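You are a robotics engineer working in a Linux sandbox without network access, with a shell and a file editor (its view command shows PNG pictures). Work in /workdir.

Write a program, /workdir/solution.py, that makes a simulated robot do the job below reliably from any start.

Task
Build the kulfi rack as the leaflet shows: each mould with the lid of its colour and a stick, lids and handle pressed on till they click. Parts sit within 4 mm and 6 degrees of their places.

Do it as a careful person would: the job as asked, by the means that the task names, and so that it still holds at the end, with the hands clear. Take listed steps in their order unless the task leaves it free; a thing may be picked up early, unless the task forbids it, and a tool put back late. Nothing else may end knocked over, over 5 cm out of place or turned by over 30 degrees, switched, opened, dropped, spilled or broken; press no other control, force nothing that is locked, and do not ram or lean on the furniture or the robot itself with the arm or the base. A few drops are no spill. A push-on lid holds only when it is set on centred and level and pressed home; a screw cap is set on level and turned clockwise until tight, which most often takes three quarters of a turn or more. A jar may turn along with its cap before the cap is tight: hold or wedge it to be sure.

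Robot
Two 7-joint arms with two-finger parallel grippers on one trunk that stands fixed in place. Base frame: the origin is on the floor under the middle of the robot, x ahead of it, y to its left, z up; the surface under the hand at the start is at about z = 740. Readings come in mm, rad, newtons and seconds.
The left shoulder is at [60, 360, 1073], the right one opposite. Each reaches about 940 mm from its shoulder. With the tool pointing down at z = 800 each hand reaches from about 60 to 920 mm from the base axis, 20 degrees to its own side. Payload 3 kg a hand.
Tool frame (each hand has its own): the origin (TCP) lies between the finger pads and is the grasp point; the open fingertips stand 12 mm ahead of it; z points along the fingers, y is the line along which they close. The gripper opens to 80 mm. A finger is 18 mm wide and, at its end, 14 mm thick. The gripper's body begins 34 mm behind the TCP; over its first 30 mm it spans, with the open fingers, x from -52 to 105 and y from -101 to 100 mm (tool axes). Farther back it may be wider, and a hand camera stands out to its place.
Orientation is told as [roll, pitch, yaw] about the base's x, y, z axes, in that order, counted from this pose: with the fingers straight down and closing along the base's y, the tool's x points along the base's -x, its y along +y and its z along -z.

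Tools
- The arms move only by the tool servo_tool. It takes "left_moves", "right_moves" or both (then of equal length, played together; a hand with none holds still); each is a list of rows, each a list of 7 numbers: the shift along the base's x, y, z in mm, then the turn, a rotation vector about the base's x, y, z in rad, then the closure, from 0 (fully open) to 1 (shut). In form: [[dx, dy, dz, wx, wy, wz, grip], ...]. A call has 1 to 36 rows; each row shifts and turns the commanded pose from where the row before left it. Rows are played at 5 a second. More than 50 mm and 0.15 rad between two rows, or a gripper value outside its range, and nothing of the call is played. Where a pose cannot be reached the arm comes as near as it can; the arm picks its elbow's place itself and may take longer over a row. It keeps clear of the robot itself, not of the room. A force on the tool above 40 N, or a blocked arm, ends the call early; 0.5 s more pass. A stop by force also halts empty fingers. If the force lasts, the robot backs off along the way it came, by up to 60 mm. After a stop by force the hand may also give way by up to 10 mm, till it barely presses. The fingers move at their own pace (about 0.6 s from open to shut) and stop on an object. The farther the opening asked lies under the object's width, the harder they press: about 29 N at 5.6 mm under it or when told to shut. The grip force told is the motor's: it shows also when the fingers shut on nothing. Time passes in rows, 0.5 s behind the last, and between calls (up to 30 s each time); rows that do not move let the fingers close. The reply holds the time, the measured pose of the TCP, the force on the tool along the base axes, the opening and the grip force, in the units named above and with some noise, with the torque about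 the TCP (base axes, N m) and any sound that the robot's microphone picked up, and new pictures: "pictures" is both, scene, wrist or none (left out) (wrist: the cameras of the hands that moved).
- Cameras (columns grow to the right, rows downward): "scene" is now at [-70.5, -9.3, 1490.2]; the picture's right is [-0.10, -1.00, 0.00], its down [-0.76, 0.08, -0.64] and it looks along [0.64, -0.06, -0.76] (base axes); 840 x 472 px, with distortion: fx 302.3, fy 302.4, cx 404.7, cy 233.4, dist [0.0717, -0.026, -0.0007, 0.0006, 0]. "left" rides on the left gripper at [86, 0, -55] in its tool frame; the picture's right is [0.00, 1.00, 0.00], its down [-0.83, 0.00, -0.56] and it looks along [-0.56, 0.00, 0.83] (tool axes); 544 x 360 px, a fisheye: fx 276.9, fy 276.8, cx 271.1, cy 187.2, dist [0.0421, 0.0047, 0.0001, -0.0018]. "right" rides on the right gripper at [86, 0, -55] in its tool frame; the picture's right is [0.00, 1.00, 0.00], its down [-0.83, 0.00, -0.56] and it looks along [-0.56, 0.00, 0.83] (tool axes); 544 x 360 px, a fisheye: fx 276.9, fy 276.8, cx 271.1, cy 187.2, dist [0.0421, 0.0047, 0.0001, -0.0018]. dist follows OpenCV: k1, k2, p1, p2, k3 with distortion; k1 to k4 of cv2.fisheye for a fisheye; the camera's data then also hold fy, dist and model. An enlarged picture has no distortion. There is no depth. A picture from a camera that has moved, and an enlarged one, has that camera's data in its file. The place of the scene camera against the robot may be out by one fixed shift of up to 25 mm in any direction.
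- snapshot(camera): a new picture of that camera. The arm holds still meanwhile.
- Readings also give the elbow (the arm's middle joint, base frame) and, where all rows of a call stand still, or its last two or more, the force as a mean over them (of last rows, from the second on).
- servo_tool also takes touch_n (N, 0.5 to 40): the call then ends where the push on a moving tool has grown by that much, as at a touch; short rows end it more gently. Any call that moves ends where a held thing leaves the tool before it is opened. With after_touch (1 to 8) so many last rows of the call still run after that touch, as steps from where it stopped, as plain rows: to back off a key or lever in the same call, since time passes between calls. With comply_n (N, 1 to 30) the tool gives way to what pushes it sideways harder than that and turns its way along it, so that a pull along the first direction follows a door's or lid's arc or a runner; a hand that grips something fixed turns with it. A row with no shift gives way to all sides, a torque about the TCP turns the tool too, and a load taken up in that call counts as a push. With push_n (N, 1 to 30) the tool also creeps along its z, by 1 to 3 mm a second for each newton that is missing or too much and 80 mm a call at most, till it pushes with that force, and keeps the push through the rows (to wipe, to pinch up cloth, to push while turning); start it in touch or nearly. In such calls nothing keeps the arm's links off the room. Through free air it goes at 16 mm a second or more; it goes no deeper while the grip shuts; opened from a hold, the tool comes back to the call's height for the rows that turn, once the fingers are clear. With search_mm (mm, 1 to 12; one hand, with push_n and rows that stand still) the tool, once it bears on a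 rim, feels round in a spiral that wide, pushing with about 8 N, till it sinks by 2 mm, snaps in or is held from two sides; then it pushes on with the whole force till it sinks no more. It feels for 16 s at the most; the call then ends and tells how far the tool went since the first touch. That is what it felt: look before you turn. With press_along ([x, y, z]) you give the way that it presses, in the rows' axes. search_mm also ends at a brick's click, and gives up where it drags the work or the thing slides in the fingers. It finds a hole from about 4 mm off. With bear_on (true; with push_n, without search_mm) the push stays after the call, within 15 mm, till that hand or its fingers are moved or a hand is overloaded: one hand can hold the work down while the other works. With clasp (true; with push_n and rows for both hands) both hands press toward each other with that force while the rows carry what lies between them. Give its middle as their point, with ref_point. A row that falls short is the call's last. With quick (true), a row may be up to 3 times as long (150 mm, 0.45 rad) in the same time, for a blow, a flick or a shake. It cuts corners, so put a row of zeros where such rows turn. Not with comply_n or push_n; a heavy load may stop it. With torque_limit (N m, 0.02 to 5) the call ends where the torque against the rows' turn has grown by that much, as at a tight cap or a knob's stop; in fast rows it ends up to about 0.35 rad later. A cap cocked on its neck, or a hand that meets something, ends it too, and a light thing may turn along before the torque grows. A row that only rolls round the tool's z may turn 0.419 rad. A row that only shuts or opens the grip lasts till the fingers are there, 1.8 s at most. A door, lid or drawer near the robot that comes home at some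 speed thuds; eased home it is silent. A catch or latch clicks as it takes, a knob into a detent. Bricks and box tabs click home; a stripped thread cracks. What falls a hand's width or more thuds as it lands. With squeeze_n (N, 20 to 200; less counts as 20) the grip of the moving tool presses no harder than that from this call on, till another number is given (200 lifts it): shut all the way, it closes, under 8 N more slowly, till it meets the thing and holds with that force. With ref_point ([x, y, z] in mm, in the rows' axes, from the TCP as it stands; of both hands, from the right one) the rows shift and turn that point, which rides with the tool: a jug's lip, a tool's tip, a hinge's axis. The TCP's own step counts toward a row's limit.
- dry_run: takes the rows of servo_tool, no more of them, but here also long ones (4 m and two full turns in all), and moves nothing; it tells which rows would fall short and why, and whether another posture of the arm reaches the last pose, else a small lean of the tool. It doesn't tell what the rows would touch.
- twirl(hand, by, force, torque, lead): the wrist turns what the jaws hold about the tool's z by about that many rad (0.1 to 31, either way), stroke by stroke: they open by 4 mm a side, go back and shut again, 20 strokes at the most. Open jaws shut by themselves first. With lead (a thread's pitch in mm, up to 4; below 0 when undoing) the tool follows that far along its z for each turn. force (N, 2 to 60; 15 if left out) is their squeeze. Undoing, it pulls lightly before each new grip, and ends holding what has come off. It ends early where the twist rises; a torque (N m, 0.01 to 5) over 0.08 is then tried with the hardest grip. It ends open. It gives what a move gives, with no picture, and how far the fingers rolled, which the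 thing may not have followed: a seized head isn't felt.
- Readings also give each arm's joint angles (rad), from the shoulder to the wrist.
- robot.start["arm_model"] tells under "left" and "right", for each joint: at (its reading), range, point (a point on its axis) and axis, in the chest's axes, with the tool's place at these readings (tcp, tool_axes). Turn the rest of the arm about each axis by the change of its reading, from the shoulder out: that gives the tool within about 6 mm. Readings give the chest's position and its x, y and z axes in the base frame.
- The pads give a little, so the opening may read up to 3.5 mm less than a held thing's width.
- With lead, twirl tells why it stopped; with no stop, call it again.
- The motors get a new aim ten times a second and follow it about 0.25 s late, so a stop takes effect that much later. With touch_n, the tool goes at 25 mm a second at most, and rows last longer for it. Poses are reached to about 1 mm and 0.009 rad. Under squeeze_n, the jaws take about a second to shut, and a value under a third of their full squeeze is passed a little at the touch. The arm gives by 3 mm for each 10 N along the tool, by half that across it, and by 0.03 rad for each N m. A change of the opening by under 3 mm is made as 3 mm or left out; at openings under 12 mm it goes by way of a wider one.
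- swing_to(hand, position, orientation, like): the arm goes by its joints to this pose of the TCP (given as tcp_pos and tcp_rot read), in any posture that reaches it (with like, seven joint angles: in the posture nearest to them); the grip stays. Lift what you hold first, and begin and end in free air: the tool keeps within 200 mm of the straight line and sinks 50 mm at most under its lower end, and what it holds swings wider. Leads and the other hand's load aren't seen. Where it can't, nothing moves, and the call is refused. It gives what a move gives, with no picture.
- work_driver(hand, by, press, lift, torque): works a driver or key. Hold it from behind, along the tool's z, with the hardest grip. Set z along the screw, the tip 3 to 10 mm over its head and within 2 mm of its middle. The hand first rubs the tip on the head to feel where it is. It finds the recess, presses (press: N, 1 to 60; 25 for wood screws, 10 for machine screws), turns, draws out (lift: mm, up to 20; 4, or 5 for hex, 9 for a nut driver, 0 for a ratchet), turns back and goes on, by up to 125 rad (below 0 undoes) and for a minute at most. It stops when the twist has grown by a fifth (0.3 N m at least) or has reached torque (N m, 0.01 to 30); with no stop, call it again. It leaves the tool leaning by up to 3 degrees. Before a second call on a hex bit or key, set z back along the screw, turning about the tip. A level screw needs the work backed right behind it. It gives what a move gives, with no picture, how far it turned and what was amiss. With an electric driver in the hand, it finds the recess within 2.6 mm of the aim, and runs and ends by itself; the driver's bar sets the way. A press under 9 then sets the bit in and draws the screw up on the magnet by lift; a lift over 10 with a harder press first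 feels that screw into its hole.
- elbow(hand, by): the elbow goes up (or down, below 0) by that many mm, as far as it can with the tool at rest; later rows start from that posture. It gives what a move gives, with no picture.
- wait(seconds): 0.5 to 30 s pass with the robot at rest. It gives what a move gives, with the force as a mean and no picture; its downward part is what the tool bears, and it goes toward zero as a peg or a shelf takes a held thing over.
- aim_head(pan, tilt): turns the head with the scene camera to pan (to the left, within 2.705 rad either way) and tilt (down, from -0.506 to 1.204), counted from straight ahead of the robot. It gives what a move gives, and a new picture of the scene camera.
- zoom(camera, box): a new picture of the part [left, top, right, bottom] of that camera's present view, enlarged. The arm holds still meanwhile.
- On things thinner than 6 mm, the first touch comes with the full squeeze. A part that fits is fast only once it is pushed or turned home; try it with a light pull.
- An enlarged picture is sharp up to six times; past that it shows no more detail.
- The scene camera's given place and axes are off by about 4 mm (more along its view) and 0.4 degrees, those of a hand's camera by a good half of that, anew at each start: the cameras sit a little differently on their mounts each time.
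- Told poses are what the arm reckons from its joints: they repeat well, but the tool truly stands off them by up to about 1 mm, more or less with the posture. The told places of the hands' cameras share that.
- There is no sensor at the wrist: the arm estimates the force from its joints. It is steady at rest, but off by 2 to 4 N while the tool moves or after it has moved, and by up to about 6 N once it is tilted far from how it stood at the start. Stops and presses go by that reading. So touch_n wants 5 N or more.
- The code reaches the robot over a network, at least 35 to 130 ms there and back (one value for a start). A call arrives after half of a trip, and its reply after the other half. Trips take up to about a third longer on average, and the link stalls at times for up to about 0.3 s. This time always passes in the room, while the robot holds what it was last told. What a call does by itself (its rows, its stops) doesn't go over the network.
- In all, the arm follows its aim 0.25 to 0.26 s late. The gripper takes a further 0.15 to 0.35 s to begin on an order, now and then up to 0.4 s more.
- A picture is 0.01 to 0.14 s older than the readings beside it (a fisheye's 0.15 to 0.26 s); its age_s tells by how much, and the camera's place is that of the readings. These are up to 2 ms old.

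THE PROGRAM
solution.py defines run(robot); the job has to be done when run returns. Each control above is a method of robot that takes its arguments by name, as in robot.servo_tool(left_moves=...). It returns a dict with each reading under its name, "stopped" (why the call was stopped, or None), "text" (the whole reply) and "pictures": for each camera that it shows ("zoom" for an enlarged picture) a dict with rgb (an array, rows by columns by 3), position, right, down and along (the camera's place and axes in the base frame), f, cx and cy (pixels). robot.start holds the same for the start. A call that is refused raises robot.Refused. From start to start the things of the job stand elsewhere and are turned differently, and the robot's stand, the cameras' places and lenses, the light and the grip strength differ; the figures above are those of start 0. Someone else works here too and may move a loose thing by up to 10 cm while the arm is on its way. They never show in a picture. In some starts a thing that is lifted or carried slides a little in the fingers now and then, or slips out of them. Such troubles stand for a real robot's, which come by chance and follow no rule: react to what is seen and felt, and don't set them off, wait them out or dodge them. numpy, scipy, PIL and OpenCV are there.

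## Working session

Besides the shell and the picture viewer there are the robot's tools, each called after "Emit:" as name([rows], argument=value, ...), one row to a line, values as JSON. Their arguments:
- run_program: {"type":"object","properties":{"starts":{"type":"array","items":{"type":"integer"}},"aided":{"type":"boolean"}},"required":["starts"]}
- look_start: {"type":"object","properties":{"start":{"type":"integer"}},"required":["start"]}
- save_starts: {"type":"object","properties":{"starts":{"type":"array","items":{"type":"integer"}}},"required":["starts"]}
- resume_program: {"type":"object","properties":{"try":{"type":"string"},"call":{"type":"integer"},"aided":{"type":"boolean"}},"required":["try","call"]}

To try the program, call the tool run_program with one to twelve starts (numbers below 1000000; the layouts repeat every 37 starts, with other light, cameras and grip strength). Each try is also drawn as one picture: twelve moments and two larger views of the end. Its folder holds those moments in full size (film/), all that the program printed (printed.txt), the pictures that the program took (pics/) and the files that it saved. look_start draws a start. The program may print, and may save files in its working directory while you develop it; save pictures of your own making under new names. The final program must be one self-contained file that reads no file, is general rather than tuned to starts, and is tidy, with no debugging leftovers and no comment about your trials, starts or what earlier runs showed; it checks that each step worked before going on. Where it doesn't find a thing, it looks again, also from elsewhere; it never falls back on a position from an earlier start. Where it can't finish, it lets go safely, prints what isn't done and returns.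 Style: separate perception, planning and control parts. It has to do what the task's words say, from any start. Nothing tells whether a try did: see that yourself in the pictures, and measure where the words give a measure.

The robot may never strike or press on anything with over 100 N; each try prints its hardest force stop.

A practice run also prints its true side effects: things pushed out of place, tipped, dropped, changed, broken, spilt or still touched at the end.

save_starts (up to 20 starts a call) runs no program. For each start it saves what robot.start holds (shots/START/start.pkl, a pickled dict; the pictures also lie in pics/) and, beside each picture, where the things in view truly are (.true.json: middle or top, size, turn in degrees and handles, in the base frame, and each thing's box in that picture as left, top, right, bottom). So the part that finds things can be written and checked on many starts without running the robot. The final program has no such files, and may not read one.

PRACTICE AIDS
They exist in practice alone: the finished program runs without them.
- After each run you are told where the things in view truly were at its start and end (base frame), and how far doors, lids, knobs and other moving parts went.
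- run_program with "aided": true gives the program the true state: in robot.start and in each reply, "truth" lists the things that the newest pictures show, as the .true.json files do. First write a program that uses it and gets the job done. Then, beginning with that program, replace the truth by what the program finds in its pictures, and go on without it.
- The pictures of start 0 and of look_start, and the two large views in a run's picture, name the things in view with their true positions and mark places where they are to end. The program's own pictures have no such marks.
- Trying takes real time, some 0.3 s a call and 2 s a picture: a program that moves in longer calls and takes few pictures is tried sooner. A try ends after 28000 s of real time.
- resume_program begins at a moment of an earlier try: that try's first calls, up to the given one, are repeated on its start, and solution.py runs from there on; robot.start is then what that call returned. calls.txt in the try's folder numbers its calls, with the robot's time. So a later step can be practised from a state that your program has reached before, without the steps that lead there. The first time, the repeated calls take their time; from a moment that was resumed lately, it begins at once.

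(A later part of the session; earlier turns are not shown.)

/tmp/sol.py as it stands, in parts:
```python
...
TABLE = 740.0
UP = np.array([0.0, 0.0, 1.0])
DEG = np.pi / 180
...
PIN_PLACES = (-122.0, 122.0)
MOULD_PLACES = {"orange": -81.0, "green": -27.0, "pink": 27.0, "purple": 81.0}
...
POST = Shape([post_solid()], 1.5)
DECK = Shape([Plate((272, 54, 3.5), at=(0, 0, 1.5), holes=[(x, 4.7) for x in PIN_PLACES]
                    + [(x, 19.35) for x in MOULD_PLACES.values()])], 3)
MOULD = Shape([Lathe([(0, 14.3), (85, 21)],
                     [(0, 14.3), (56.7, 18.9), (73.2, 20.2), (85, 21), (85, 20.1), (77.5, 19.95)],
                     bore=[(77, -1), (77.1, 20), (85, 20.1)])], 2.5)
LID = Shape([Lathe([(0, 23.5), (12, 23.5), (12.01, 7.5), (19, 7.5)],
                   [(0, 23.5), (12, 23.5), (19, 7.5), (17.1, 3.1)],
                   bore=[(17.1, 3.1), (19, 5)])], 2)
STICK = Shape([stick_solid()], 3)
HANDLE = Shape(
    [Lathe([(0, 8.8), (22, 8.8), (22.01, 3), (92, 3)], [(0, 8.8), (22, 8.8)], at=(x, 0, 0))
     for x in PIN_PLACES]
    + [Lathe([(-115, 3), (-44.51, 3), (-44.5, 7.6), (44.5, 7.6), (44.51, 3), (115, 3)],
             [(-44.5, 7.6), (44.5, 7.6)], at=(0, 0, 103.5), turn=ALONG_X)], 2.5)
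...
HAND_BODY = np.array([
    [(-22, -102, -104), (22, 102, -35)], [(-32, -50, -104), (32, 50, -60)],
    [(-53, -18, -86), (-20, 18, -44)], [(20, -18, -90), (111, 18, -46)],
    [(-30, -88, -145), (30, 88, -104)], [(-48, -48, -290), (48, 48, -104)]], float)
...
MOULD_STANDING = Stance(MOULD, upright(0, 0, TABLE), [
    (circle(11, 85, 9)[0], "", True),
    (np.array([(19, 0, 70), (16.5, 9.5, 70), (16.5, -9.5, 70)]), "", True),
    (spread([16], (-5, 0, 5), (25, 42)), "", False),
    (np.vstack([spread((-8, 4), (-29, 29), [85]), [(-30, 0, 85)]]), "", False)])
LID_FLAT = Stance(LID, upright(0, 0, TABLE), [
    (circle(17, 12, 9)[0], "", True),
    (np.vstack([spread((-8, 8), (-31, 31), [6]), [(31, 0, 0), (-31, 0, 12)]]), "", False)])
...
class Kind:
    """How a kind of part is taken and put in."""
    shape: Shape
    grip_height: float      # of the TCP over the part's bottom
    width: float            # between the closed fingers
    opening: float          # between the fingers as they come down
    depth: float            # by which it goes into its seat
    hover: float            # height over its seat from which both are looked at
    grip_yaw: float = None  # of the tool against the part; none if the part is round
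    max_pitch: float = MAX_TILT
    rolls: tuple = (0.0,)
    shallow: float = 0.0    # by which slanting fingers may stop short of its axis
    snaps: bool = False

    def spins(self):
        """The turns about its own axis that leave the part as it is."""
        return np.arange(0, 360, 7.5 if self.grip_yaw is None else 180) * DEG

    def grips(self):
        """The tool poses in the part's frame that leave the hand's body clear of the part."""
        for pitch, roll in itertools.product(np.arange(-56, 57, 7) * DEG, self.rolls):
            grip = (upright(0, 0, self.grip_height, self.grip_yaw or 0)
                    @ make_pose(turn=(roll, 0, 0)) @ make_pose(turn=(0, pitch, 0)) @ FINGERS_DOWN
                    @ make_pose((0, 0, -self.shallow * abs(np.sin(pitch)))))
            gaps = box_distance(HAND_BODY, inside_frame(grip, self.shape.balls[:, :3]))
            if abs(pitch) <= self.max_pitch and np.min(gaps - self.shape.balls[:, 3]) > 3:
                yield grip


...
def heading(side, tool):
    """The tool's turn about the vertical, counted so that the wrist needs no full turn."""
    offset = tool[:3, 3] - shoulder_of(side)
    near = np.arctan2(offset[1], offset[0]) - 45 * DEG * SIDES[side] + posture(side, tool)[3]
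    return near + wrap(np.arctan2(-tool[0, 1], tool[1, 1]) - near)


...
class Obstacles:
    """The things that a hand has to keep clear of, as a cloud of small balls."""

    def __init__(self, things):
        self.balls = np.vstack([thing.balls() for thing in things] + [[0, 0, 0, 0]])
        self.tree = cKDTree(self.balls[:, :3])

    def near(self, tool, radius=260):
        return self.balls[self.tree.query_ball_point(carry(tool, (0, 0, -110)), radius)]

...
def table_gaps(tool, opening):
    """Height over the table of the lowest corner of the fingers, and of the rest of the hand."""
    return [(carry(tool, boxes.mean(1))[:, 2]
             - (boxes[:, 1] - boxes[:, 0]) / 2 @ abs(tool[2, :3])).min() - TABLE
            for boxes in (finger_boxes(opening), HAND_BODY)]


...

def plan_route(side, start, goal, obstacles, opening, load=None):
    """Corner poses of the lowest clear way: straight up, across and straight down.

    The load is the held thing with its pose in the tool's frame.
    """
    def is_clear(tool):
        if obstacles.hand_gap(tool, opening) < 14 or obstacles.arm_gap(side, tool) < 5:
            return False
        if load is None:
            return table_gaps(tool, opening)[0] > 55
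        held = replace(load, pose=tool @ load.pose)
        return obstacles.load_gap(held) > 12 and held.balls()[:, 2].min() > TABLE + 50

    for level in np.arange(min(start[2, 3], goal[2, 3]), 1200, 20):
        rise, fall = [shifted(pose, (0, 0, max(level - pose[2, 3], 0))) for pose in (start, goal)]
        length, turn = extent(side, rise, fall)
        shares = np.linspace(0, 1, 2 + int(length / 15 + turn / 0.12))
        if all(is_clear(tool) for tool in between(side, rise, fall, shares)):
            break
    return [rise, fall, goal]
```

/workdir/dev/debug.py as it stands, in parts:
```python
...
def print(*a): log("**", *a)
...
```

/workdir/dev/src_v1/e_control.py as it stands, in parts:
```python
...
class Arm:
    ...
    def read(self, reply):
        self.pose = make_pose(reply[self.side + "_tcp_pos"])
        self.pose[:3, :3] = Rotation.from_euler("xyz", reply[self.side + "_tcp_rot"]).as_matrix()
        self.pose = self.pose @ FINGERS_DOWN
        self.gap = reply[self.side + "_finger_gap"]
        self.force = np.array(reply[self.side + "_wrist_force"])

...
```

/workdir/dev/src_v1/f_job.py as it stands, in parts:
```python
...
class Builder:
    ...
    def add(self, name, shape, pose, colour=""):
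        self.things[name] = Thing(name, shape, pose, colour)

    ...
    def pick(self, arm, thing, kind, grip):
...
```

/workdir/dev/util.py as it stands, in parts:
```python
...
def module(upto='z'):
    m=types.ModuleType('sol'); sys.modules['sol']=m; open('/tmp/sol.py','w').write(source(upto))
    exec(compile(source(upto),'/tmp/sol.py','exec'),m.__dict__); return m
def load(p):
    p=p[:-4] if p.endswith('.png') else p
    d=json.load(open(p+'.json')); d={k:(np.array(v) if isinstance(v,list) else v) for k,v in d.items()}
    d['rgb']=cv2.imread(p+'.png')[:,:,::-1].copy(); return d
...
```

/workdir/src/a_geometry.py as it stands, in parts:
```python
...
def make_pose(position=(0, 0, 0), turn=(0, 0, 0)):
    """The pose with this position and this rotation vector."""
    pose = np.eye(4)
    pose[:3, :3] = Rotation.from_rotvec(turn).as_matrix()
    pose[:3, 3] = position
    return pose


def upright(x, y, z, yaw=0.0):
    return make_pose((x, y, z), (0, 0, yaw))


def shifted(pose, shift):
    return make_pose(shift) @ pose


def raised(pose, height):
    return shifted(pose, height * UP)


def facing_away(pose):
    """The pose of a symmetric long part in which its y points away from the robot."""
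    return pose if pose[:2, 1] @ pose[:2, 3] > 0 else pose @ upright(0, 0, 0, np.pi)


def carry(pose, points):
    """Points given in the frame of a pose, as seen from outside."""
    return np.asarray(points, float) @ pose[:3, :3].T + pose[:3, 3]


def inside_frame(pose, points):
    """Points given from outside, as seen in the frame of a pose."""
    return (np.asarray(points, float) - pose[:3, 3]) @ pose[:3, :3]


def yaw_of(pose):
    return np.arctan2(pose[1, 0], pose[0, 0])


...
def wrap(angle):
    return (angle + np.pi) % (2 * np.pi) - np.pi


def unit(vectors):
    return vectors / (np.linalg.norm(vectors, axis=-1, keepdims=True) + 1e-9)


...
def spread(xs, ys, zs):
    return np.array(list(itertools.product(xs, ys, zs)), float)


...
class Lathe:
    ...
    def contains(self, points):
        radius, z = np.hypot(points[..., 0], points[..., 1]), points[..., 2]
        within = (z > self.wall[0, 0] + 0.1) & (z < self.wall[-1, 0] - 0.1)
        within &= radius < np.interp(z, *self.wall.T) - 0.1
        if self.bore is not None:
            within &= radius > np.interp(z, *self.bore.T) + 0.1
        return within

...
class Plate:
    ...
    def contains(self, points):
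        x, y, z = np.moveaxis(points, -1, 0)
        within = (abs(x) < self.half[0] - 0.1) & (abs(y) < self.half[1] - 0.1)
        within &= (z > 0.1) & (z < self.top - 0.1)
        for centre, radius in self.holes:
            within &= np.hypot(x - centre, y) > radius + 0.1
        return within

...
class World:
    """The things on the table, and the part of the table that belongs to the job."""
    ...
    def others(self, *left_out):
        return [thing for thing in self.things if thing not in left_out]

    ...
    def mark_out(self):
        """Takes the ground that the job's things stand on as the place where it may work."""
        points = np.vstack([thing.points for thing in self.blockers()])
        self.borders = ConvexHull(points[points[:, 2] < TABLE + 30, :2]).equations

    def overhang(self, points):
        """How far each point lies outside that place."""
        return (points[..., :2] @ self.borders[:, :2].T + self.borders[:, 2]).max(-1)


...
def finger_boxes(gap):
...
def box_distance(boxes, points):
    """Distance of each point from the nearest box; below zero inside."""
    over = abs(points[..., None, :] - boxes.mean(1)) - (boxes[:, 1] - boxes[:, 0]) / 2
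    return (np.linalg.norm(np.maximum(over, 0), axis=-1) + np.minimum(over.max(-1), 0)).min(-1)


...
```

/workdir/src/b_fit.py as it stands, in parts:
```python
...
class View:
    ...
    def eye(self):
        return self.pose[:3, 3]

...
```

```bash
cd /workdir; cat > src/d_plan.py <<'E'
# ======================================================================================
# Planning: what an arm can reach, and where it may go
# ======================================================================================

SIDES = {"left": 1, "right": -1}
FINGERS_DOWN = np.diag([-1.0, 1, -1, 1])
UPPER_ARM, FOREARM, WRIST_OFFSET, WRIST_TO_TCP = 326.6, 392.8, 88.0, 207.0
FOREARM_KINK = 12 * DEG
HAND_CAMERA = (86, 0, -55)


def shoulder_of(side):
    return np.array([60.0, 360.0 * SIDES[side], 1073.0])


def excess(*terms):
    """The sum of the squares of those terms that are above zero."""
    return (np.maximum(terms, 0) ** 2).sum(0)


def posture(side, tools):
    """Rough posture of an arm, elbow up: flange, wrist, elbow and the wrist's three angles."""
    shoulder, axis, across = shoulder_of(side), tools[..., :3, 2], tools[..., :3, 0]
    flange = tools[..., :3, 3] - WRIST_TO_TCP * axis
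    inward = shoulder + 150 * UP - flange
    back = unit(inward - dot(inward, axis)[..., None] * axis)
    wrist = flange + WRIST_OFFSET * back
    span, along = np.linalg.norm(wrist - shoulder, axis=-1, keepdims=True), unit(wrist - shoulder)
    ahead = np.clip((span ** 2 + UPPER_ARM ** 2 - FOREARM ** 2) / (2 * span), -300, UPPER_ARM)
    normal = unit(np.cross(UP, along))
    elbow = shoulder + ahead * along + np.sqrt(UPPER_ARM ** 2 - ahead ** 2) * np.cross(along, normal)
    line = unit(wrist - elbow)
    forearm = np.cos(FOREARM_KINK) * line + np.sin(FOREARM_KINK) * np.cross(normal, line)
    twist = np.arccos(np.clip(dot(np.cross(axis, back), normal), -1, 1))
    bend = np.arctan2(-dot(forearm, back), dot(forearm, axis))
    roll = np.arctan2(-dot(np.cross(back, across), axis), dot(back, across))
    return flange, wrist, elbow, (twist, bend, wrap(roll + 45 * DEG * SIDES[side]))


def heading(side, tools):
    """The tool's turn about the vertical, counted so that the wrist needs no full turn."""
    offset = tools[..., :3, 3] - shoulder_of(side)
    near = np.arctan2(offset[..., 1], offset[..., 0]) - 45 * DEG * SIDES[side]
    near += posture(side, tools)[3][2]
    turn = np.arctan2(-tools[..., 1, 0] - tools[..., 0, 1], tools[..., 1, 1] - tools[..., 0, 0])
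    return near + wrap(turn - near)


def strain(side, tools):
    """How awkward tool poses are for an arm; infinite where they are out of reach."""
    _, wrist, _, angles = posture(side, tools)
    twist, bend, roll = np.array(angles) / DEG
    axis, offset = tools[..., :3, 2], wrist - shoulder_of(side)
    span, outward = np.linalg.norm(offset, axis=-1), unit(offset * (1, 1, 0))
    tilt = np.arccos(np.clip(-axis[..., 2], -1, 1)) / DEG
    cost = excess((span - 650) / 22, (320 - dot(offset, outward)) / 30, (twist - 90) / 25,
                  -bend / 10, (abs(roll) - 125) / 20, abs(roll) / 170, tilt / 35,
                  abs(dot(axis, np.cross(UP, outward))) / 0.45, -dot(axis, outward) / 0.4,
                  (100 - SIDES[side] * tools[..., 1, 3]) / 170)
    within = (span > 230) & (span < UPPER_ARM + FOREARM - 1) & (tilt < 95)
    return np.where(within & (twist < 150) & (bend > -25) & (abs(roll) < 158), cost, np.inf)


def between(side, start, goal, shares):
    """Poses on the way from start to goal: straight, but not too close by the shoulder."""
    ends = []
    for pose in (start, goal):
        turn = heading(side, pose)
        tilt = Rotation.from_matrix((upright(0, 0, 0, -turn) @ pose @ FINGERS_DOWN)[:3, :3])
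        ends.append(np.r_[pose[:3, 3] - shoulder_of(side), turn, tilt.as_rotvec()])
    rows = ends[0] + np.asarray(shares)[:, None] * (ends[1] - ends[0])
    least = np.interp(shares, (0, 1), [min(np.hypot(*end[:2]), 380) for end in ends])
    rows[:, :2] *= np.maximum(least / np.hypot(*rows[:, :2].T), 1)[:, None]
    poses = np.tile(np.eye(4), (len(rows), 1, 1))
    turns = Rotation.from_rotvec(rows[:, 3:4] * UP) * Rotation.from_rotvec(rows[:, 4:])
    poses[:, :3, :3], poses[:, :3, 3] = turns.as_matrix(), rows[:, :3] + shoulder_of(side)
    return poses @ FINGERS_DOWN


def in_steps(side, start, goal, length, turn, gently=False):
    """The way from start to goal in steps of at most this length and this turn."""
    fine = np.linspace(0, 1, 41)
    poses = between(side, start, goal, fine)
    lengths = np.linalg.norm(np.diff(poses[:, :3, 3], axis=0), axis=1)
    turns = Rotation.from_matrix(poses[1:, :3, :3] @ poses[:-1, :3, :3].transpose(0, 2, 1))
    efforts = np.r_[0, np.cumsum(np.maximum(lengths / length, turns.magnitude() / turn))]
    shares = np.linspace(0, 1, int(efforts[-1] * (np.pi / 2 if gently else 1)) + 2)[1:]
    if gently:
        shares = (1 - np.cos(np.pi * shares)) / 2
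    return list(between(side, start, goal, np.interp(shares * efforts[-1], efforts, fine)))


def table_gaps(tool, opening):
    """Height over the table of the lowest corner of the fingers, and of the rest of the hand."""
    return [(carry(tool, boxes.mean(1))[:, 2]
             - (boxes[:, 1] - boxes[:, 0]) / 2 @ abs(tool[2, :3])).min() - TABLE
            for boxes in (finger_boxes(opening), HAND_BODY)]


class Obstacles:
    """The things that a hand has to keep clear of, as a cloud of small balls."""

    def __init__(self, things):
        self.balls = np.vstack([thing.balls() for thing in things] + [[0, 0, 0, 0]])
        self.tree = cKDTree(self.balls[:, :3])
        self.headroom = 175 if any(thing.lost for thing in things) else 50

    def hand_gaps(self, tool, opening, way=None):
        """Least distance of the fingers and of the hand's body, also as they leave by a way."""
        balls = self.balls[self.tree.query_ball_point(carry(tool, (0, 0, -110)), 260)]
        if way is not None:
            ahead = balls[(balls[:, :3] - tool[:3, 3]) @ way > 20]
            balls = np.vstack([balls] + [ahead - np.r_[gone * way, 0] for gone in (18, 40, 65)])
        local = inside_frame(tool, balls[:, :3])
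        close = (abs(local - (28, 0, -140)) < (105, 125, 175)).all(1)
        return [np.min(box_distance(boxes, local[close]) - balls[close, 3], initial=40)
                for boxes in (finger_boxes(opening), HAND_BODY)]

    def arm_gap(self, side, tool):
        flange, wrist, elbow, _ = posture(side, tool)
        hinge = 75 * unit(np.cross(tool[:3, 2], wrist - flange))
        spine = np.vstack([flange, wrist + hinge, wrist - hinge, np.linspace(wrist, elbow, 8)])
        return min(self.tree.query(spine)[0].min(), spine[:, 2].min() - TABLE) - 68

    def crowding(self, side, tool, opening, way):
        """How tight it is for a hand that comes and leaves by this way; infinite if too tight."""
        fingers, body = self.hand_gaps(tool, opening, way)
        low, arm = table_gaps(tool, opening)[1], self.arm_gap(side, tool)
        if fingers < 1 or body < 2.5 or low < 8 or arm < 0:
            return np.inf
        return excess((14 - fingers) / 4.5, (16 - body) / 4.5, (45 - low) / 18, (45 - arm) / 12)

    def let_pass(self, side, tool, opening, load):
        """Whether the hand may travel here. The load is a thing posed in the tool's frame."""
        lowest = table_gaps(tool, opening)[0]
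        if load is None:
            lowest -= 45
        else:
            balls = replace(load, pose=tool @ load.pose).balls()
            lowest = min(lowest, balls[:, 2].min() - TABLE)
            if np.min(self.tree.query(balls[:, :3])[0] - balls[:, 3]) < 16:
                return False
        return (lowest > self.headroom - 45 * (self.headroom > 100 and load is None)
                and min(self.hand_gaps(tool, opening)) > 14 and self.arm_gap(side, tool) > 5)


def plan_route(side, start, goal, obstacles, opening, load=None):
    """Corner poses of the lowest clear way: straight up, across and straight down."""
    for level in np.arange(min(start[2, 3], goal[2, 3]), 1200, 15):
        rise, fall = [raised(pose, max(level - pose[2, 3], 0)) for pose in (start, goal)]
        way = [rise, *in_steps(side, rise, fall, 15, 0.12)]
        if all(obstacles.let_pass(side, tool, opening, load) for tool in way):
            break
    return [rise, fall, goal]


def by_cost(plan):
    return plan.cost


def best_first(candidates, work_out):
    """Yields plans by rising cost. Each candidate begins with a cost that its plan can't beat."""
    ready = []
    for candidate in sorted(candidates, key=lambda candidate: candidate[0]):
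        if candidate[0] == np.inf:
            break
        while ready and ready[0].cost <= candidate[0]:
            yield ready.pop(0)
        plan = work_out(*candidate)
        if plan is not None and plan.cost < np.inf:
            ready = sorted([*ready, plan], key=by_cost)
    yield from ready


@dataclass
class Lookout:
    cost: float
    side: str
    tool: np.ndarray


def plan_lookouts(point, sides, obstacles, blockers, eyes, opening, load):
    """Poses from which a hand's camera sees a point from another side than these eyes did.

    The sides are the arms that may go, each with a cost of its own.
    """
    def work_out(cost, side, tool):
        sight_line = np.linspace(carry(tool, HAND_CAMERA), point + 25 * UP, 100)
        if any(thing.contains(sight_line).any() for thing in blockers):
            cost += 40
        if obstacles.let_pass(side, tool, opening, load):
            return Lookout(cost + obstacles.crowding(side, tool, opening, UP), side, tool)
        return None

    used = np.array([np.arctan2(eye[1] - point[1], eye[0] - point[0]) for eye in eyes])
    stands = [(back / 25 + (height - 235) / 20,
               upright(*point[:2], TABLE + height, yaw) @ FINGERS_DOWN @ make_pose((back, 0, 0)))
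              for yaw in np.arange(0, 360, 20) * DEG if all(abs(wrap(yaw + np.pi - used)) > 50 * DEG)
              for back, height in itertools.product((40, 115, 190), (235, 310))]
    return best_first([(cost + sides[side] + strain(side, tool), side, tool)
                       for side in sides for cost, tool in stands], work_out)


# ======================================================================================
# Planning: how a part is taken and set down
# ======================================================================================

@dataclass(eq=False)
class Grip:
    """A way to hold a part: the tool's pose and the line that the pads press on, in its frame."""
    pose: np.ndarray
    line: np.ndarray
    width: float        # between the closed fingers
    opening: float      # between the fingers as they come and leave
    slants: bool        # whether they may come and leave along their length

    def bite(self, pose):
        """How much of the line lies well inside the pads if the tool has this pose."""
        x, _, z = inside_frame(pose, self.line).T
        return np.clip(np.minimum(9 - abs(x), 10 - abs(z - 2)) / 4, 0, 1).sum()


def grips_on(shape, frame, line, width, opening, pitches, rolls=(0,), shallow=0, slants=False):
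    """The grips about a frame that leave the hand's body clear of the part itself.

    Slanting fingers stop short of the frame's origin by up to the shallow length.
    """
    line = np.linspace(*line, int(np.linalg.norm(np.subtract(*line))) + 1)
    grips = []
    for pitch, roll in itertools.product(np.radians(pitches), np.radians(rolls)):
        pose = (frame @ make_pose(turn=(roll, 0, 0)) @ make_pose(turn=(0, pitch, 0))
                @ FINGERS_DOWN @ make_pose((0, 0, -shallow * abs(np.sin(pitch)))))
        gaps = box_distance(HAND_BODY, inside_frame(pose, shape.balls[:, :3])) - shape.balls[:, 3]
        if gaps.min() > 3:
            grips.append(Grip(pose, line, width, opening, slants))
    return grips


def grips_on_axis(shape, height, low, high, width, opening, steepest=91, shallow=0):
    return grips_on(shape, upright(0, 0, height), [(0, 0, low), (0, 0, high)], width, opening,
                    np.arange(-steepest, steepest + 1, 7), shallow=shallow)


def spins(step):
    return np.array([upright(0, 0, 0, turn * DEG) for turn in np.arange(0, 360, step)])


@dataclass(eq=False)
class Kind:
    """How a kind of part is taken and put in."""
    shape: Shape
    grips: list
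    spins: np.ndarray       # the turns that leave the part as it is
    rests: list             # the stances in which it may be put aside
    depth: float            # by which it goes into its seat
    hover: float            # height over its seat from which both are looked at
    slack: float = 3.0      # by which it may stand high before it is pressed
    snaps: bool = False


BAR = [(-40, 0, BAR_HEIGHT), (40, 0, BAR_HEIGHT)]
SOCKET = [(PIN_PLACES[1], 0, 1), (PIN_PLACES[1], 0, 21)]

POSTS = Kind(POST, grips_on_axis(POST, 40, 17, 47, 18, 36), spins(7.5),
             [POST_STANDING, POST_LYING], depth=16, hover=45)
DECKS = Kind(DECK, grips_on(DECK, upright(0, 0, 4, np.pi / 2), [(0, 0, 0), (0, 0, 5)], 14.3, 30,
                            np.arange(-35, 36, 3.5), slants=True),
             spins(180), [DECK_FLAT], depth=18, hover=50)
MOULDS = Kind(MOULD, grips_on_axis(MOULD, 74, 60, 85, 41, 62, shallow=8), spins(7.5),
              [MOULD_STANDING, MOULD_LYING], depth=53, hover=85)
LIDS = Kind(LID, grips_on_axis(LID, 6, 0, 12, 47, 64, steepest=175), spins(7.5),
            [LID_FLAT, LID_ON_EDGE], depth=8, hover=50, slack=4, snaps=True)
STICKS = Kind(STICK, grips_on_axis(STICK, 117, 0, 125, 4.9, 22),
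              np.vstack([spins(7.5), spins(7.5) @ make_pose((0, 0, 125), (np.pi, 0, 0))]),
              [STICK_LYING], depth=91, hover=125)
HANDLES = Kind(
    HANDLE,
    grips_on(HANDLE, upright(0, 0, BAR_HEIGHT), BAR, 15.3, 36, (-14, -7, 0, 7, 14), (-24, 24))
    + grips_on(HANDLE, upright(0, 0, BAR_HEIGHT), BAR, 15.3, 30, (-14, 0, 14),
               (-90, -82, -68, -54, -40, 40, 54, 68, 82, 90))
    + [grip for turn in (-np.pi / 2, np.pi / 2) for grip in grips_on(
        HANDLE, upright(PIN_PLACES[1], 0, 12, turn), SOCKET, 17.6, 34, (-105, -90, -75, 75, 90, 105))],
    spins(180), [HANDLE_STANDING, HANDLE_LYING], depth=14, hover=45, slack=7, snaps=True)


@dataclass
class Reach:
    """A tool pose at a part, the way by which the open hand leaves, and the part's spin."""
    cost: float
    tool: np.ndarray
    way: np.ndarray
    spin: np.ndarray


def spun_tools(side, kind, pose, tool_in_part):
    """The tool's poses for all spins of a part at this pose, and their strain, also lifted."""
    tools = pose @ kind.spins @ tool_in_part
    costs = np.maximum(strain(side, tools), strain(side, raised(tools, 90)))
    if kind.shape.round:
        costs[abs(tools[:, 2, 1]) > 0.08] = np.inf
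    sight = unit(tools[:, :3, :3] @ HAND_CAMERA + 40 * UP)
    return costs + excess((0.5 - sight[:, 2]) / 0.17), tools


def reach_for(side, grip, obstacles, cost, tool, spin):
    """The reach at this tool pose, by the less crowded of the ways that are open to it."""
    along = -tool[:3, 2]
    ways = [along] if abs(tool[2, 1]) > 0.45 else [UP, along][:1 + grip.slants]
    return min((Reach(cost + obstacles.crowding(side, tool, grip.opening, way) + 3 * (way is not UP),
                      tool, way, spin) for way in ways), key=by_cost)


def plan_picks(side, kind, grip, pose, obstacles):
    """The reaches that take a part with this grip, the fingers clear of what it rests on."""
    def work_out(cost, tool, spin):
        rise = unit(UP - tool[2, 1] * tool[:3, 1])
        lack = (0.5 if grip.width < 20 else 1.5) - table_gaps(tool, grip.opening)[0]
        for height in max(lack, 0) / max(rise[2], 0.3) + np.arange(0, 9, 2):
            lifted = shifted(tool, height * rise)
            if obstacles.hand_gaps(lifted, grip.opening)[0] > 2:
                break
        bite = grip.bite(np.linalg.inv(pose @ spin) @ lifted)
        if bite < 0.6:
            return None
        return reach_for(side, grip, obstacles, cost + excess((7 - bite) / 1.7), lifted, spin)

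    return best_first(zip(*spun_tools(side, kind, pose, grip.pose), kind.spins), work_out)


def plan_placings(side, kind, grip, hold, start, goal, obstacles):
    """The reaches that bring a part, held so, to its goal from this pose of the tool."""
    def work_out(cost, tool, spin):
        on_the_way = between(side, raised(start, 80), raised(tool, 60), (0.25, 0.5, 0.75))
        cost += min(strain(side, on_the_way).max(), 60) / 3
        return reach_for(side, grip, obstacles, cost, tool, spin)

    costs, tools = spun_tools(side, kind, goal, np.linalg.inv(hold))
    costs += abs(heading(side, tools) - heading(side, start))
    return best_first(zip(costs, tools, kind.spins), work_out)


@dataclass
class Transfer:
    """A way to take a thing and bring it to a goal: its seat, or a place to put it aside."""
    cost: float
    thing: Thing
    goal: np.ndarray
    side: str
    grip: Grip
    pick: Reach
    place: Reach

    @property
    def hold(self):
        return np.linalg.inv(self.pick.tool) @ self.thing.pose @ self.pick.spin


def plan_transfers(kind, thing, goal, obstacles, failures, extra=0.0):
    """The transfers of a thing to a goal, the best first. Grips that failed before cost more."""
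    def least_strain(side, grip):
        cost = spun_tools(side, kind, thing.pose, grip.pose)[0].min()
        return cost if cost == np.inf else cost + spun_tools(side, kind, goal, grip.pose)[0].min()

    def work_out(_, side, grip):
        plan = Transfer(extra + 8 * failures[thing, side, grip], thing, goal, side, grip,
                        next(plan_picks(side, kind, grip, thing.pose, obstacles), None), None)
        if plan.pick is None:
            return None
        plan.place = next(plan_placings(side, kind, grip, plan.hold, plan.pick.tool, goal,
                                        obstacles), None)
        return plan.place and replace(plan, cost=plan.cost + plan.pick.cost + plan.place.cost)

    return best_first([(extra + least_strain(side, grip), side, grip)
                       for side in SIDES for grip in kind.grips], work_out)


def free_places(world, thing, turned, goal, obstacles):
    """A few poses, turned as given, in which a thing has room on the table near its goal."""
    places = spread(np.arange(-450, 451, 18), np.arange(-450, 451, 18), [0]) + goal[:3, 3] * (1, 1, 0)
    places = places[world.overhang(places) < 0]
    outline = carry(turned, thing.shape.balls[:, :3])
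    points = places[:, None] + outline[::max(1, len(outline) // 40)]
    room = obstacles.tree.query(points)[0].min(1)
    merit = np.minimum(room, 90) - 0.1 * np.linalg.norm((places - goal[:3, 3])[:, :2], axis=1)
    merit[(room < 16) | (world.overhang(points).max(1) > 15)] = -np.inf
    for _ in range(4):
        best = merit.argmax()
        if merit[best] > -np.inf:
            yield shifted(turned, places[best])
        merit[np.linalg.norm(places - places[best], axis=1) < 110] = -np.inf


def plan_rests(world, kind, thing, goal, obstacles):
    """Poses in which to put a thing aside, each with the cost of going on to the goal from it."""
    rests = []
    for stance in kind.rests:
        for yaw in yaw_of(goal) + np.arange(0, stance.turn or 0.1, 30 * DEG):
            turned = upright(0, 0, 0, yaw) @ stance.rest
            for pose in free_places(world, thing, turned, goal, obstacles):
                onward = plan_transfers(kind, replace(thing, pose=pose), goal, obstacles, Counter())
                rests += [(plan.cost, pose) for plan in itertools.islice(onward, 1)]
    return sorted(rests, key=lambda rest: rest[0])[:24]


E
python3 - <<'E'
s=open('/workdir/src/d_plan.py').read()
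s=s.replace('''        self.headroom = 175 if any(thing.lost for thing in things) else 50
''','''        self.unsure = any(thing.lost for thing in things)
''')
a=s.index("        lowest = table_gaps(tool, opening)[0]\n"); b=s.index("def plan_route")
s=s[:a]+'''        lowest, headroom = table_gaps(tool, opening)[0], 95
        if load is not None:
            balls = replace(load, pose=tool @ load.pose).balls()
            lowest, headroom = min(lowest, balls[:, 2].min() - TABLE), 50
            if np.min(self.tree.query(balls[:, :3])[0] - balls[:, 3]) < 16:
                return False
        return (lowest > (150 if self.unsure else headroom)
                and min(self.hand_gaps(tool, opening)) > 14 and self.arm_gap(side, tool) > 5)


'''+s[b:]
open('/workdir/src/d_plan.py','w').write(s)
E
cat > dev/t6.py <<'E'
from util import *
import time, itertools, heapq
from collections import Counter
S=module('d')
def layout(i):
    T=[]
    for c in('scene','left','right'):
        U=json.load(open(f'/workdir/shots/{i}/pics/000_{c}.true.json')); U=U['things'] if isinstance(U,dict) else U
        T+=[u for u in U if not any(u['centre']==t['centre'] for t in T)]
    W=S.World(); th={}
    for t in T:
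        n=t['name']; c=t['centre']; z=t['foot_top_z'][0]; y=np.radians(t['yaw']); k=n.split()[-1]
        sh={'base':S.BASE,'post':S.POST,'deck':S.DECK,'mould':S.MOULD,'lid':S.LID,'stick':S.STICK}[k]
        P=S.upright(c[0],c[1],z,y)
        if k in('base','deck'): P=S.facing_away(P)
        name=n.split()[0]+' '+k if k in('mould','lid') else k+str(sum(q.startswith(k) for q in th)) if k in('post','stick') else k
        th[name]=W.add(name,sh,P,n.split()[0] if k in('mould','lid') else '')
    tray=S.raised(th['deck'].pose,-20); th['tray']=W.add('tray',S.TRAY,tray); th['handle']=W.add('handle',S.HANDLE,tray@S.make_pose(S.HANDLE_STAND))
    st=[t for t in W.things if t.shape is S.STICK]; po=[t for t in W.things if t.shape is S.POST]
    if len(po)==2 and st:
        a,b=po[0].pose[:3,3],po[1].pose[:3,3]; H=S.upright(*(a+b)[:2]/2,740,np.arctan2(*(b-a)[1::-1]))
        if S.inside_frame(H,st[0].pose[:3,3])[1]<0: H=H@S.upright(0,0,0,np.pi)
        th['holder']=W.add('holder',S.HOLDER,H)
    L=np.array(json.load(open('/workdir/dev/leaf37.json'))[str(i)])
    th['leaflet']=W.add('leaflet',S.LEAFLET,L); W.add('prop',S.LEAFLET_PROP,L); W.add('wall',S.WALL,L@S.make_pose((0,245 if i in (13,33) else 215,0)))
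    W.mark_out(); return W,th
def steps(th):
    b=th['base'].pose; at=lambda x,z:b@S.make_pose((x,0,z))
    return [('post0',S.POSTS,at(-122,10)),('post1',S.POSTS,at(122,10)),('deck',S.DECKS,at(0,58))]+[(c+' mould',S.MOULDS,at(x,10)) for c,x in S.MOULD_PLACES.items()]+[(c+' lid',S.LIDS,at(x,87.5)) for c,x in S.MOULD_PLACES.items()]+[('stick%d'%k,S.STICKS,at(x,15)) for k,x in enumerate(S.MOULD_PLACES.values())]+[('handle',S.HANDLES,at(0,63))]
def tag(p): return '%s%+d%s:%.0f'%(p.side[0],round(np.degrees(np.arctan2(p.grip.pose[2,0],-p.grip.pose[2,2]))),'/' if p.pick.way[2]<1 else '',p.cost)
def plan(W,kind,t,goal):
    obs=S.Obstacles(W.others(t)); p=next(S.plan_transfers(kind,t,goal,obs,Counter()),None)
    if p and p.cost<70: return tag(p)
    rests=S.plan_rests(W,kind,t,goal,obs)
    r=next(heapq.merge(*[S.plan_transfers(kind,t,pose,obs,Counter(),c) for c,pose in rests],key=S.by_cost),None)
    return '[%s %d R%s]'%(p and tag(p),len(rests),r and tag(r))
if __name__=='__main__':
  for i in map(int,sys.argv[1:]):
    try: W,th=layout(i)
    except KeyError as e: print(i,'missing',e); continue
    t0=time.time(); out=[]
    for n,kind,goal in steps(th):
        if n not in th: out.append('?'); continue
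        out.append(plan(W,kind,th[n],goal)); th[n].pose=goal
    print(i,' '.join(out),'%.0fs'%(time.time()-t0),flush=True)
E
cd dev; export OMP_NUM_THREADS=1 OPENBLAS_NUM_THREADS=1; (timeout 500 python3 t6.py $(seq 0 2 36) > /tmp/p0.txt 2>&1 & timeout 500 python3 t6.py $(seq 1 2 36) > /tmp/p1.txt 2>&1; wait); sort -n /tmp/p0.txt /tmp/p1.txt
```

```text
0 r-21:9 r-28:7 r-24:19 r-21:6 l+7:3 l-14:5 l+0:5 r+7:3 r+0:0 r+7:1 r-7:2 r+0:0 r+0:0 r+0:0 r+0:0 r-14:3 7s
1 [None 4 Rr-21:22] r-21:6 [None 0 RNone] l+28:7 l+14:3 l+0:3 r+0:2 l+0:2 r-14:3 r+0:1 r+0:1 r-14:2 r+0:1 r+0:0 r+0:0 l+7:2 37s
2 l-21:19 r-21:10 l-18/:22 l+7:2 l+21:5 l+7:2 l+21:7 l+0:2 l+0:2 r+0:2 r+0:1 l-21:5 r-14:3 r-7:1 r+0:1 l+7:2 10s
3 r-21:11 r-21:19 r-24:19 l+0:3 l+7:5 l+21:9 l+0:4 l+0:5 r+14:2 r+14:2 r+0:0 r+0:0 r+0:0 r+0:0 r+0:0 r-14:3 12s
4 r-21:9 r-21:13 r-18/:19 r-21:4 l+28:7 l+28:9 l+28:20 r-7:1 r-14:2 r+14:3 r+0:0 r+0:0 r+0:0 r+0:0 r+0:0 r-14:2 8s
5 r-21:11 r-21:7 l-18/:18 l+0:1 l+0:2 l+7:2 l+0:2 r+7:4 r+0:2 r+0:1 r-7:1 r+0:2 r+0:1 r+0:1 r+0:0 l+0:2 8s
6 r-21:10 r-21:12 r-24:19 r+7:2 l+42:23 l+7:3 l+0:3 l+0:4 r+7:1 r-7:2 r-14:3 r+0:1 r+0:0 r+0:0 r+0:0 l+0:3 11s
7 r-28:9 r-28:8 r-24:18 l+0:4 l+7:8 l+14:8 r-28:12 l-7:6 r+0:0 r+0:0 r+0:0 r+0:0 r+0:0 r+0:0 r+0:0 r-7:3 10s
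8 r-21:11 r-21:9 r-24:18 l+0:3 l+7:7 l+7:6 l+28:12 r+7:4 r+7:2 r-7:2 r+0:0 r+0:0 r+0:0 r+0:0 r+0:0 l+0:3 11s
9 l-21:19 r-21:12 l-18/:20 l+0:3 l+14:5 l+21:7 r+0:3 l+0:2 r-7:2 r+0:1 r-21:13 l+0:3 r-7:1 r+0:1 r+0:0 l+7:2 15s
10 r-28:8 r-28:7 r-18/:17 r-21:4 l-14:5 l-14:7 r-21:7 r+28:9 r+14:3 r+7:1 r-7:1 r+0:0 r+0:0 r+0:0 r+0:0 r-14:3 6s
11 l-21:17 r-21:8 r-14/:36 l-7:2 l+28:14 [None 14 RNone] l+28:6 l+14:3 l-7:2 r-7:1 r-7:2 l+14:4 r-21:2 r-7:1 r+0:0 l+7:2 24s
12 r-28:11 r-21:9 r-14/:25 l-14:3 l+21:4 l+28:9 l+14:5 r-14:4 r+0:2 r+7:1 r+7:5 r-7:1 r+0:0 r+0:0 r+0:0 l+7:3 10s
13 r-21:12 r-21:9 r-14/:21 l+0:1 l+14:3 l+0:2 l+7:3 r+7:2 r+21:5 r-14:12 r-14:2 r+0:1 r+0:0 r+0:0 r+0:0 r+0:3 10s
14 l-21:9 r-28:12 r-18/:22 l+28:14 l+0:3 l-14:3 l+0:3 l+14:4 r+0:1 r+7:1 r-7:1 r-14:1 r+0:0 r+0:0 r+0:0 l+7:3 9s
15 r-28:10 r-21:8 r-24:20 l+14:3 l+7:3 l+28:9 l+0:3 r+0:2 r+0:1 r-7:2 r-14:2 r-7:1 r+0:0 r+0:0 r+0:0 l+7:2 10s
16 r-21:18 r-21:6 l-24:17 l+7:2 l-14:4 l+14:6 l+0:2 r+7:3 r+0:1 r+0:1 r-7:1 r+0:2 r+0:1 r+0:0 r+0:0 l-7:2 9s
17 r-28:15 r-21:11 l-18/:19 l+14:3 l+14:3 l+7:4 l+0:3 r-7:8 r+0:1 r+7:1 r+0:0 r-7:2 r+0:1 r+0:0 r+0:0 l+0:2 11s
18 l-21:13 r-21:10 l-18/:20 l+7:2 l+14:4 l+28:10 l+21:6 l+0:2 r+0:2 r+0:1 l+7:20 r-21:3 r-7:1 r+0:1 r+0:0 l+7:2 14s
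19 r-28:13 r-28:9 r-24:21 l+28:6 l+7:2 l-28:5 l+0:3 l-7:4 r-7:1 r+7:3 r+0:1 r-21:2 r-7:1 r+0:0 r+0:0 l+7:2 11s
20 r-21:14 r-21:6 l-14/:19 l+14:3 l+28:8 l+0:2 l+7:3 l+0:5 l+7:3 r+0:2 r+0:1 r-7:3 r+0:2 r+0:1 r+0:1 l+7:3 9s
21 r-28:8 r-21:10 r-24:18 r-21:5 r-14:4 l+0:5 r+7:6 l+0:7 r+7:4 r+21:4 r-7:1 r+0:0 r+0:0 r+0:0 r+0:0 r-14:3 9s
22 r-28:10 r-28:12 r-24:19 l+0:2 l+14:4 r-21:4 l-21:9 r+7:1 r+14:4 r-7:6 r+28:7 r+0:0 r+0:0 r+0:0 r+0:0 r-14:3 8s
23 l-21:14 r-21:7 r-24:20 l+7:3 l+7:7 l+21:6 l+7:2 l+0:3 r-7:5 r+0:1 r+14:3 l+0:2 r+0:2 r+0:1 r+0:0 l+7:4 13s
24 r-28:9 r-21:14 r-24:18 l-7:3 l+14:6 l+7:5 l+7:5 r+0:1 r+7:1 r+14:2 r-7:4 r+0:0 r+0:0 r+0:0 r+0:0 r-14:3 11s
25 r-28:9 r-28:7 l-18/:19 r-7:3 r-14:2 r+28:6 l+14:7 l-7:8 r+14:4 r+14:3 r+0:1 r+0:0 r+0:0 r+0:0 r+0:0 r-14:3 7s
26 r-21:12 r-21:6 l-24:17 l+0:2 l+14:4 l+7:3 l+0:2 r+7:4 r+0:2 r+0:1 r+0:1 r+0:2 r+0:1 r+0:0 r+0:0 l-7:2 9s
27 l-21:12 r-21:11 r-18/:28 l-21:3 l-14:3 l+35:17 l+28:14 l+21:3 l+14:4 r+0:5 r-21:8 l-14:5 r-21:2 r-7:1 r+0:0 l+7:2 10s
28 r-28:11 r-21:8 l-18/:16 l+7:1 l+14:4 l+0:1 l-7:2 r+0:3 r+0:2 r-7:2 r-7:2 r+0:3 r+0:2 r+0:1 r+0:0 l-7:2 8s
29 l-21:23 r-21:11 r-14/:27 l-7:3 l+7:7 l+21:13 l+35:26 l+14:5 r-7:2 r+0:1 r+0:1 r-21:4 r-14:1 r+0:0 r+0:0 l+7:2 12s
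30 r-35:24 r-21:7 r-24:20 l+21:4 l+21:14 l+28:15 l+7:3 l+14:4 r-7:1 r+0:1 r-7:1 r-21:2 r-7:1 r+0:0 r+0:0 l+7:2 10s
31 r-28:12 r-21:6 l-14/:23 l+7:2 l+0:2 l+28:13 l+7:2 l+0:2 l+0:1 r+0:1 r+0:0 r-21:2 r-14:2 r+7:5 r-14:2 l+7:2 8s
32 r-28:13 r-28:6 r-18/:21 l+42:45 r-21:8 l+28:7 l+28:7 r+21:5 r-7:1 r+0:1 r+0:0 r-21:2 r-7:0 r+0:0 r+0:0 r-14:3 6s
33 l-21:22 r-21:5 l-18/:18 l+7:2 l+7:3 l+7:3 l+0:2 r-7:3 r+0:1 [None 10 RNone] r+0:1 r-7:2 r+0:1 r+0:0 r+0:0 l-7:2 46s
34 r-28:12 r-21:14 r-24:17 l+7:2 l-14:5 l+14:5 l+7:3 r+7:2 r+0:1 r+0:1 r+0:0 r+0:1 r+0:1 r+0:0 r+0:0 r-7:2 10s
35 l-21:10 l-28:9 [None 0 RNone] l+0:1 l+0:2 l+0:2 l-7:2 l+35:35 l+7:1 l+0:0 l+7:1 l+0:0 l+0:0 l+0:0 l+0:0 l+0:12 9s
36 [None 4 Rr-21:12] r-21:7 l-18/:20 l+7:2 l+28:13 l+21:7 l+28:8 l+0:2 r-7:1 r-7:4 r+0:1 r-14:2 r+0:1 r+0:0 r+0:0 l+7:2 33s
```

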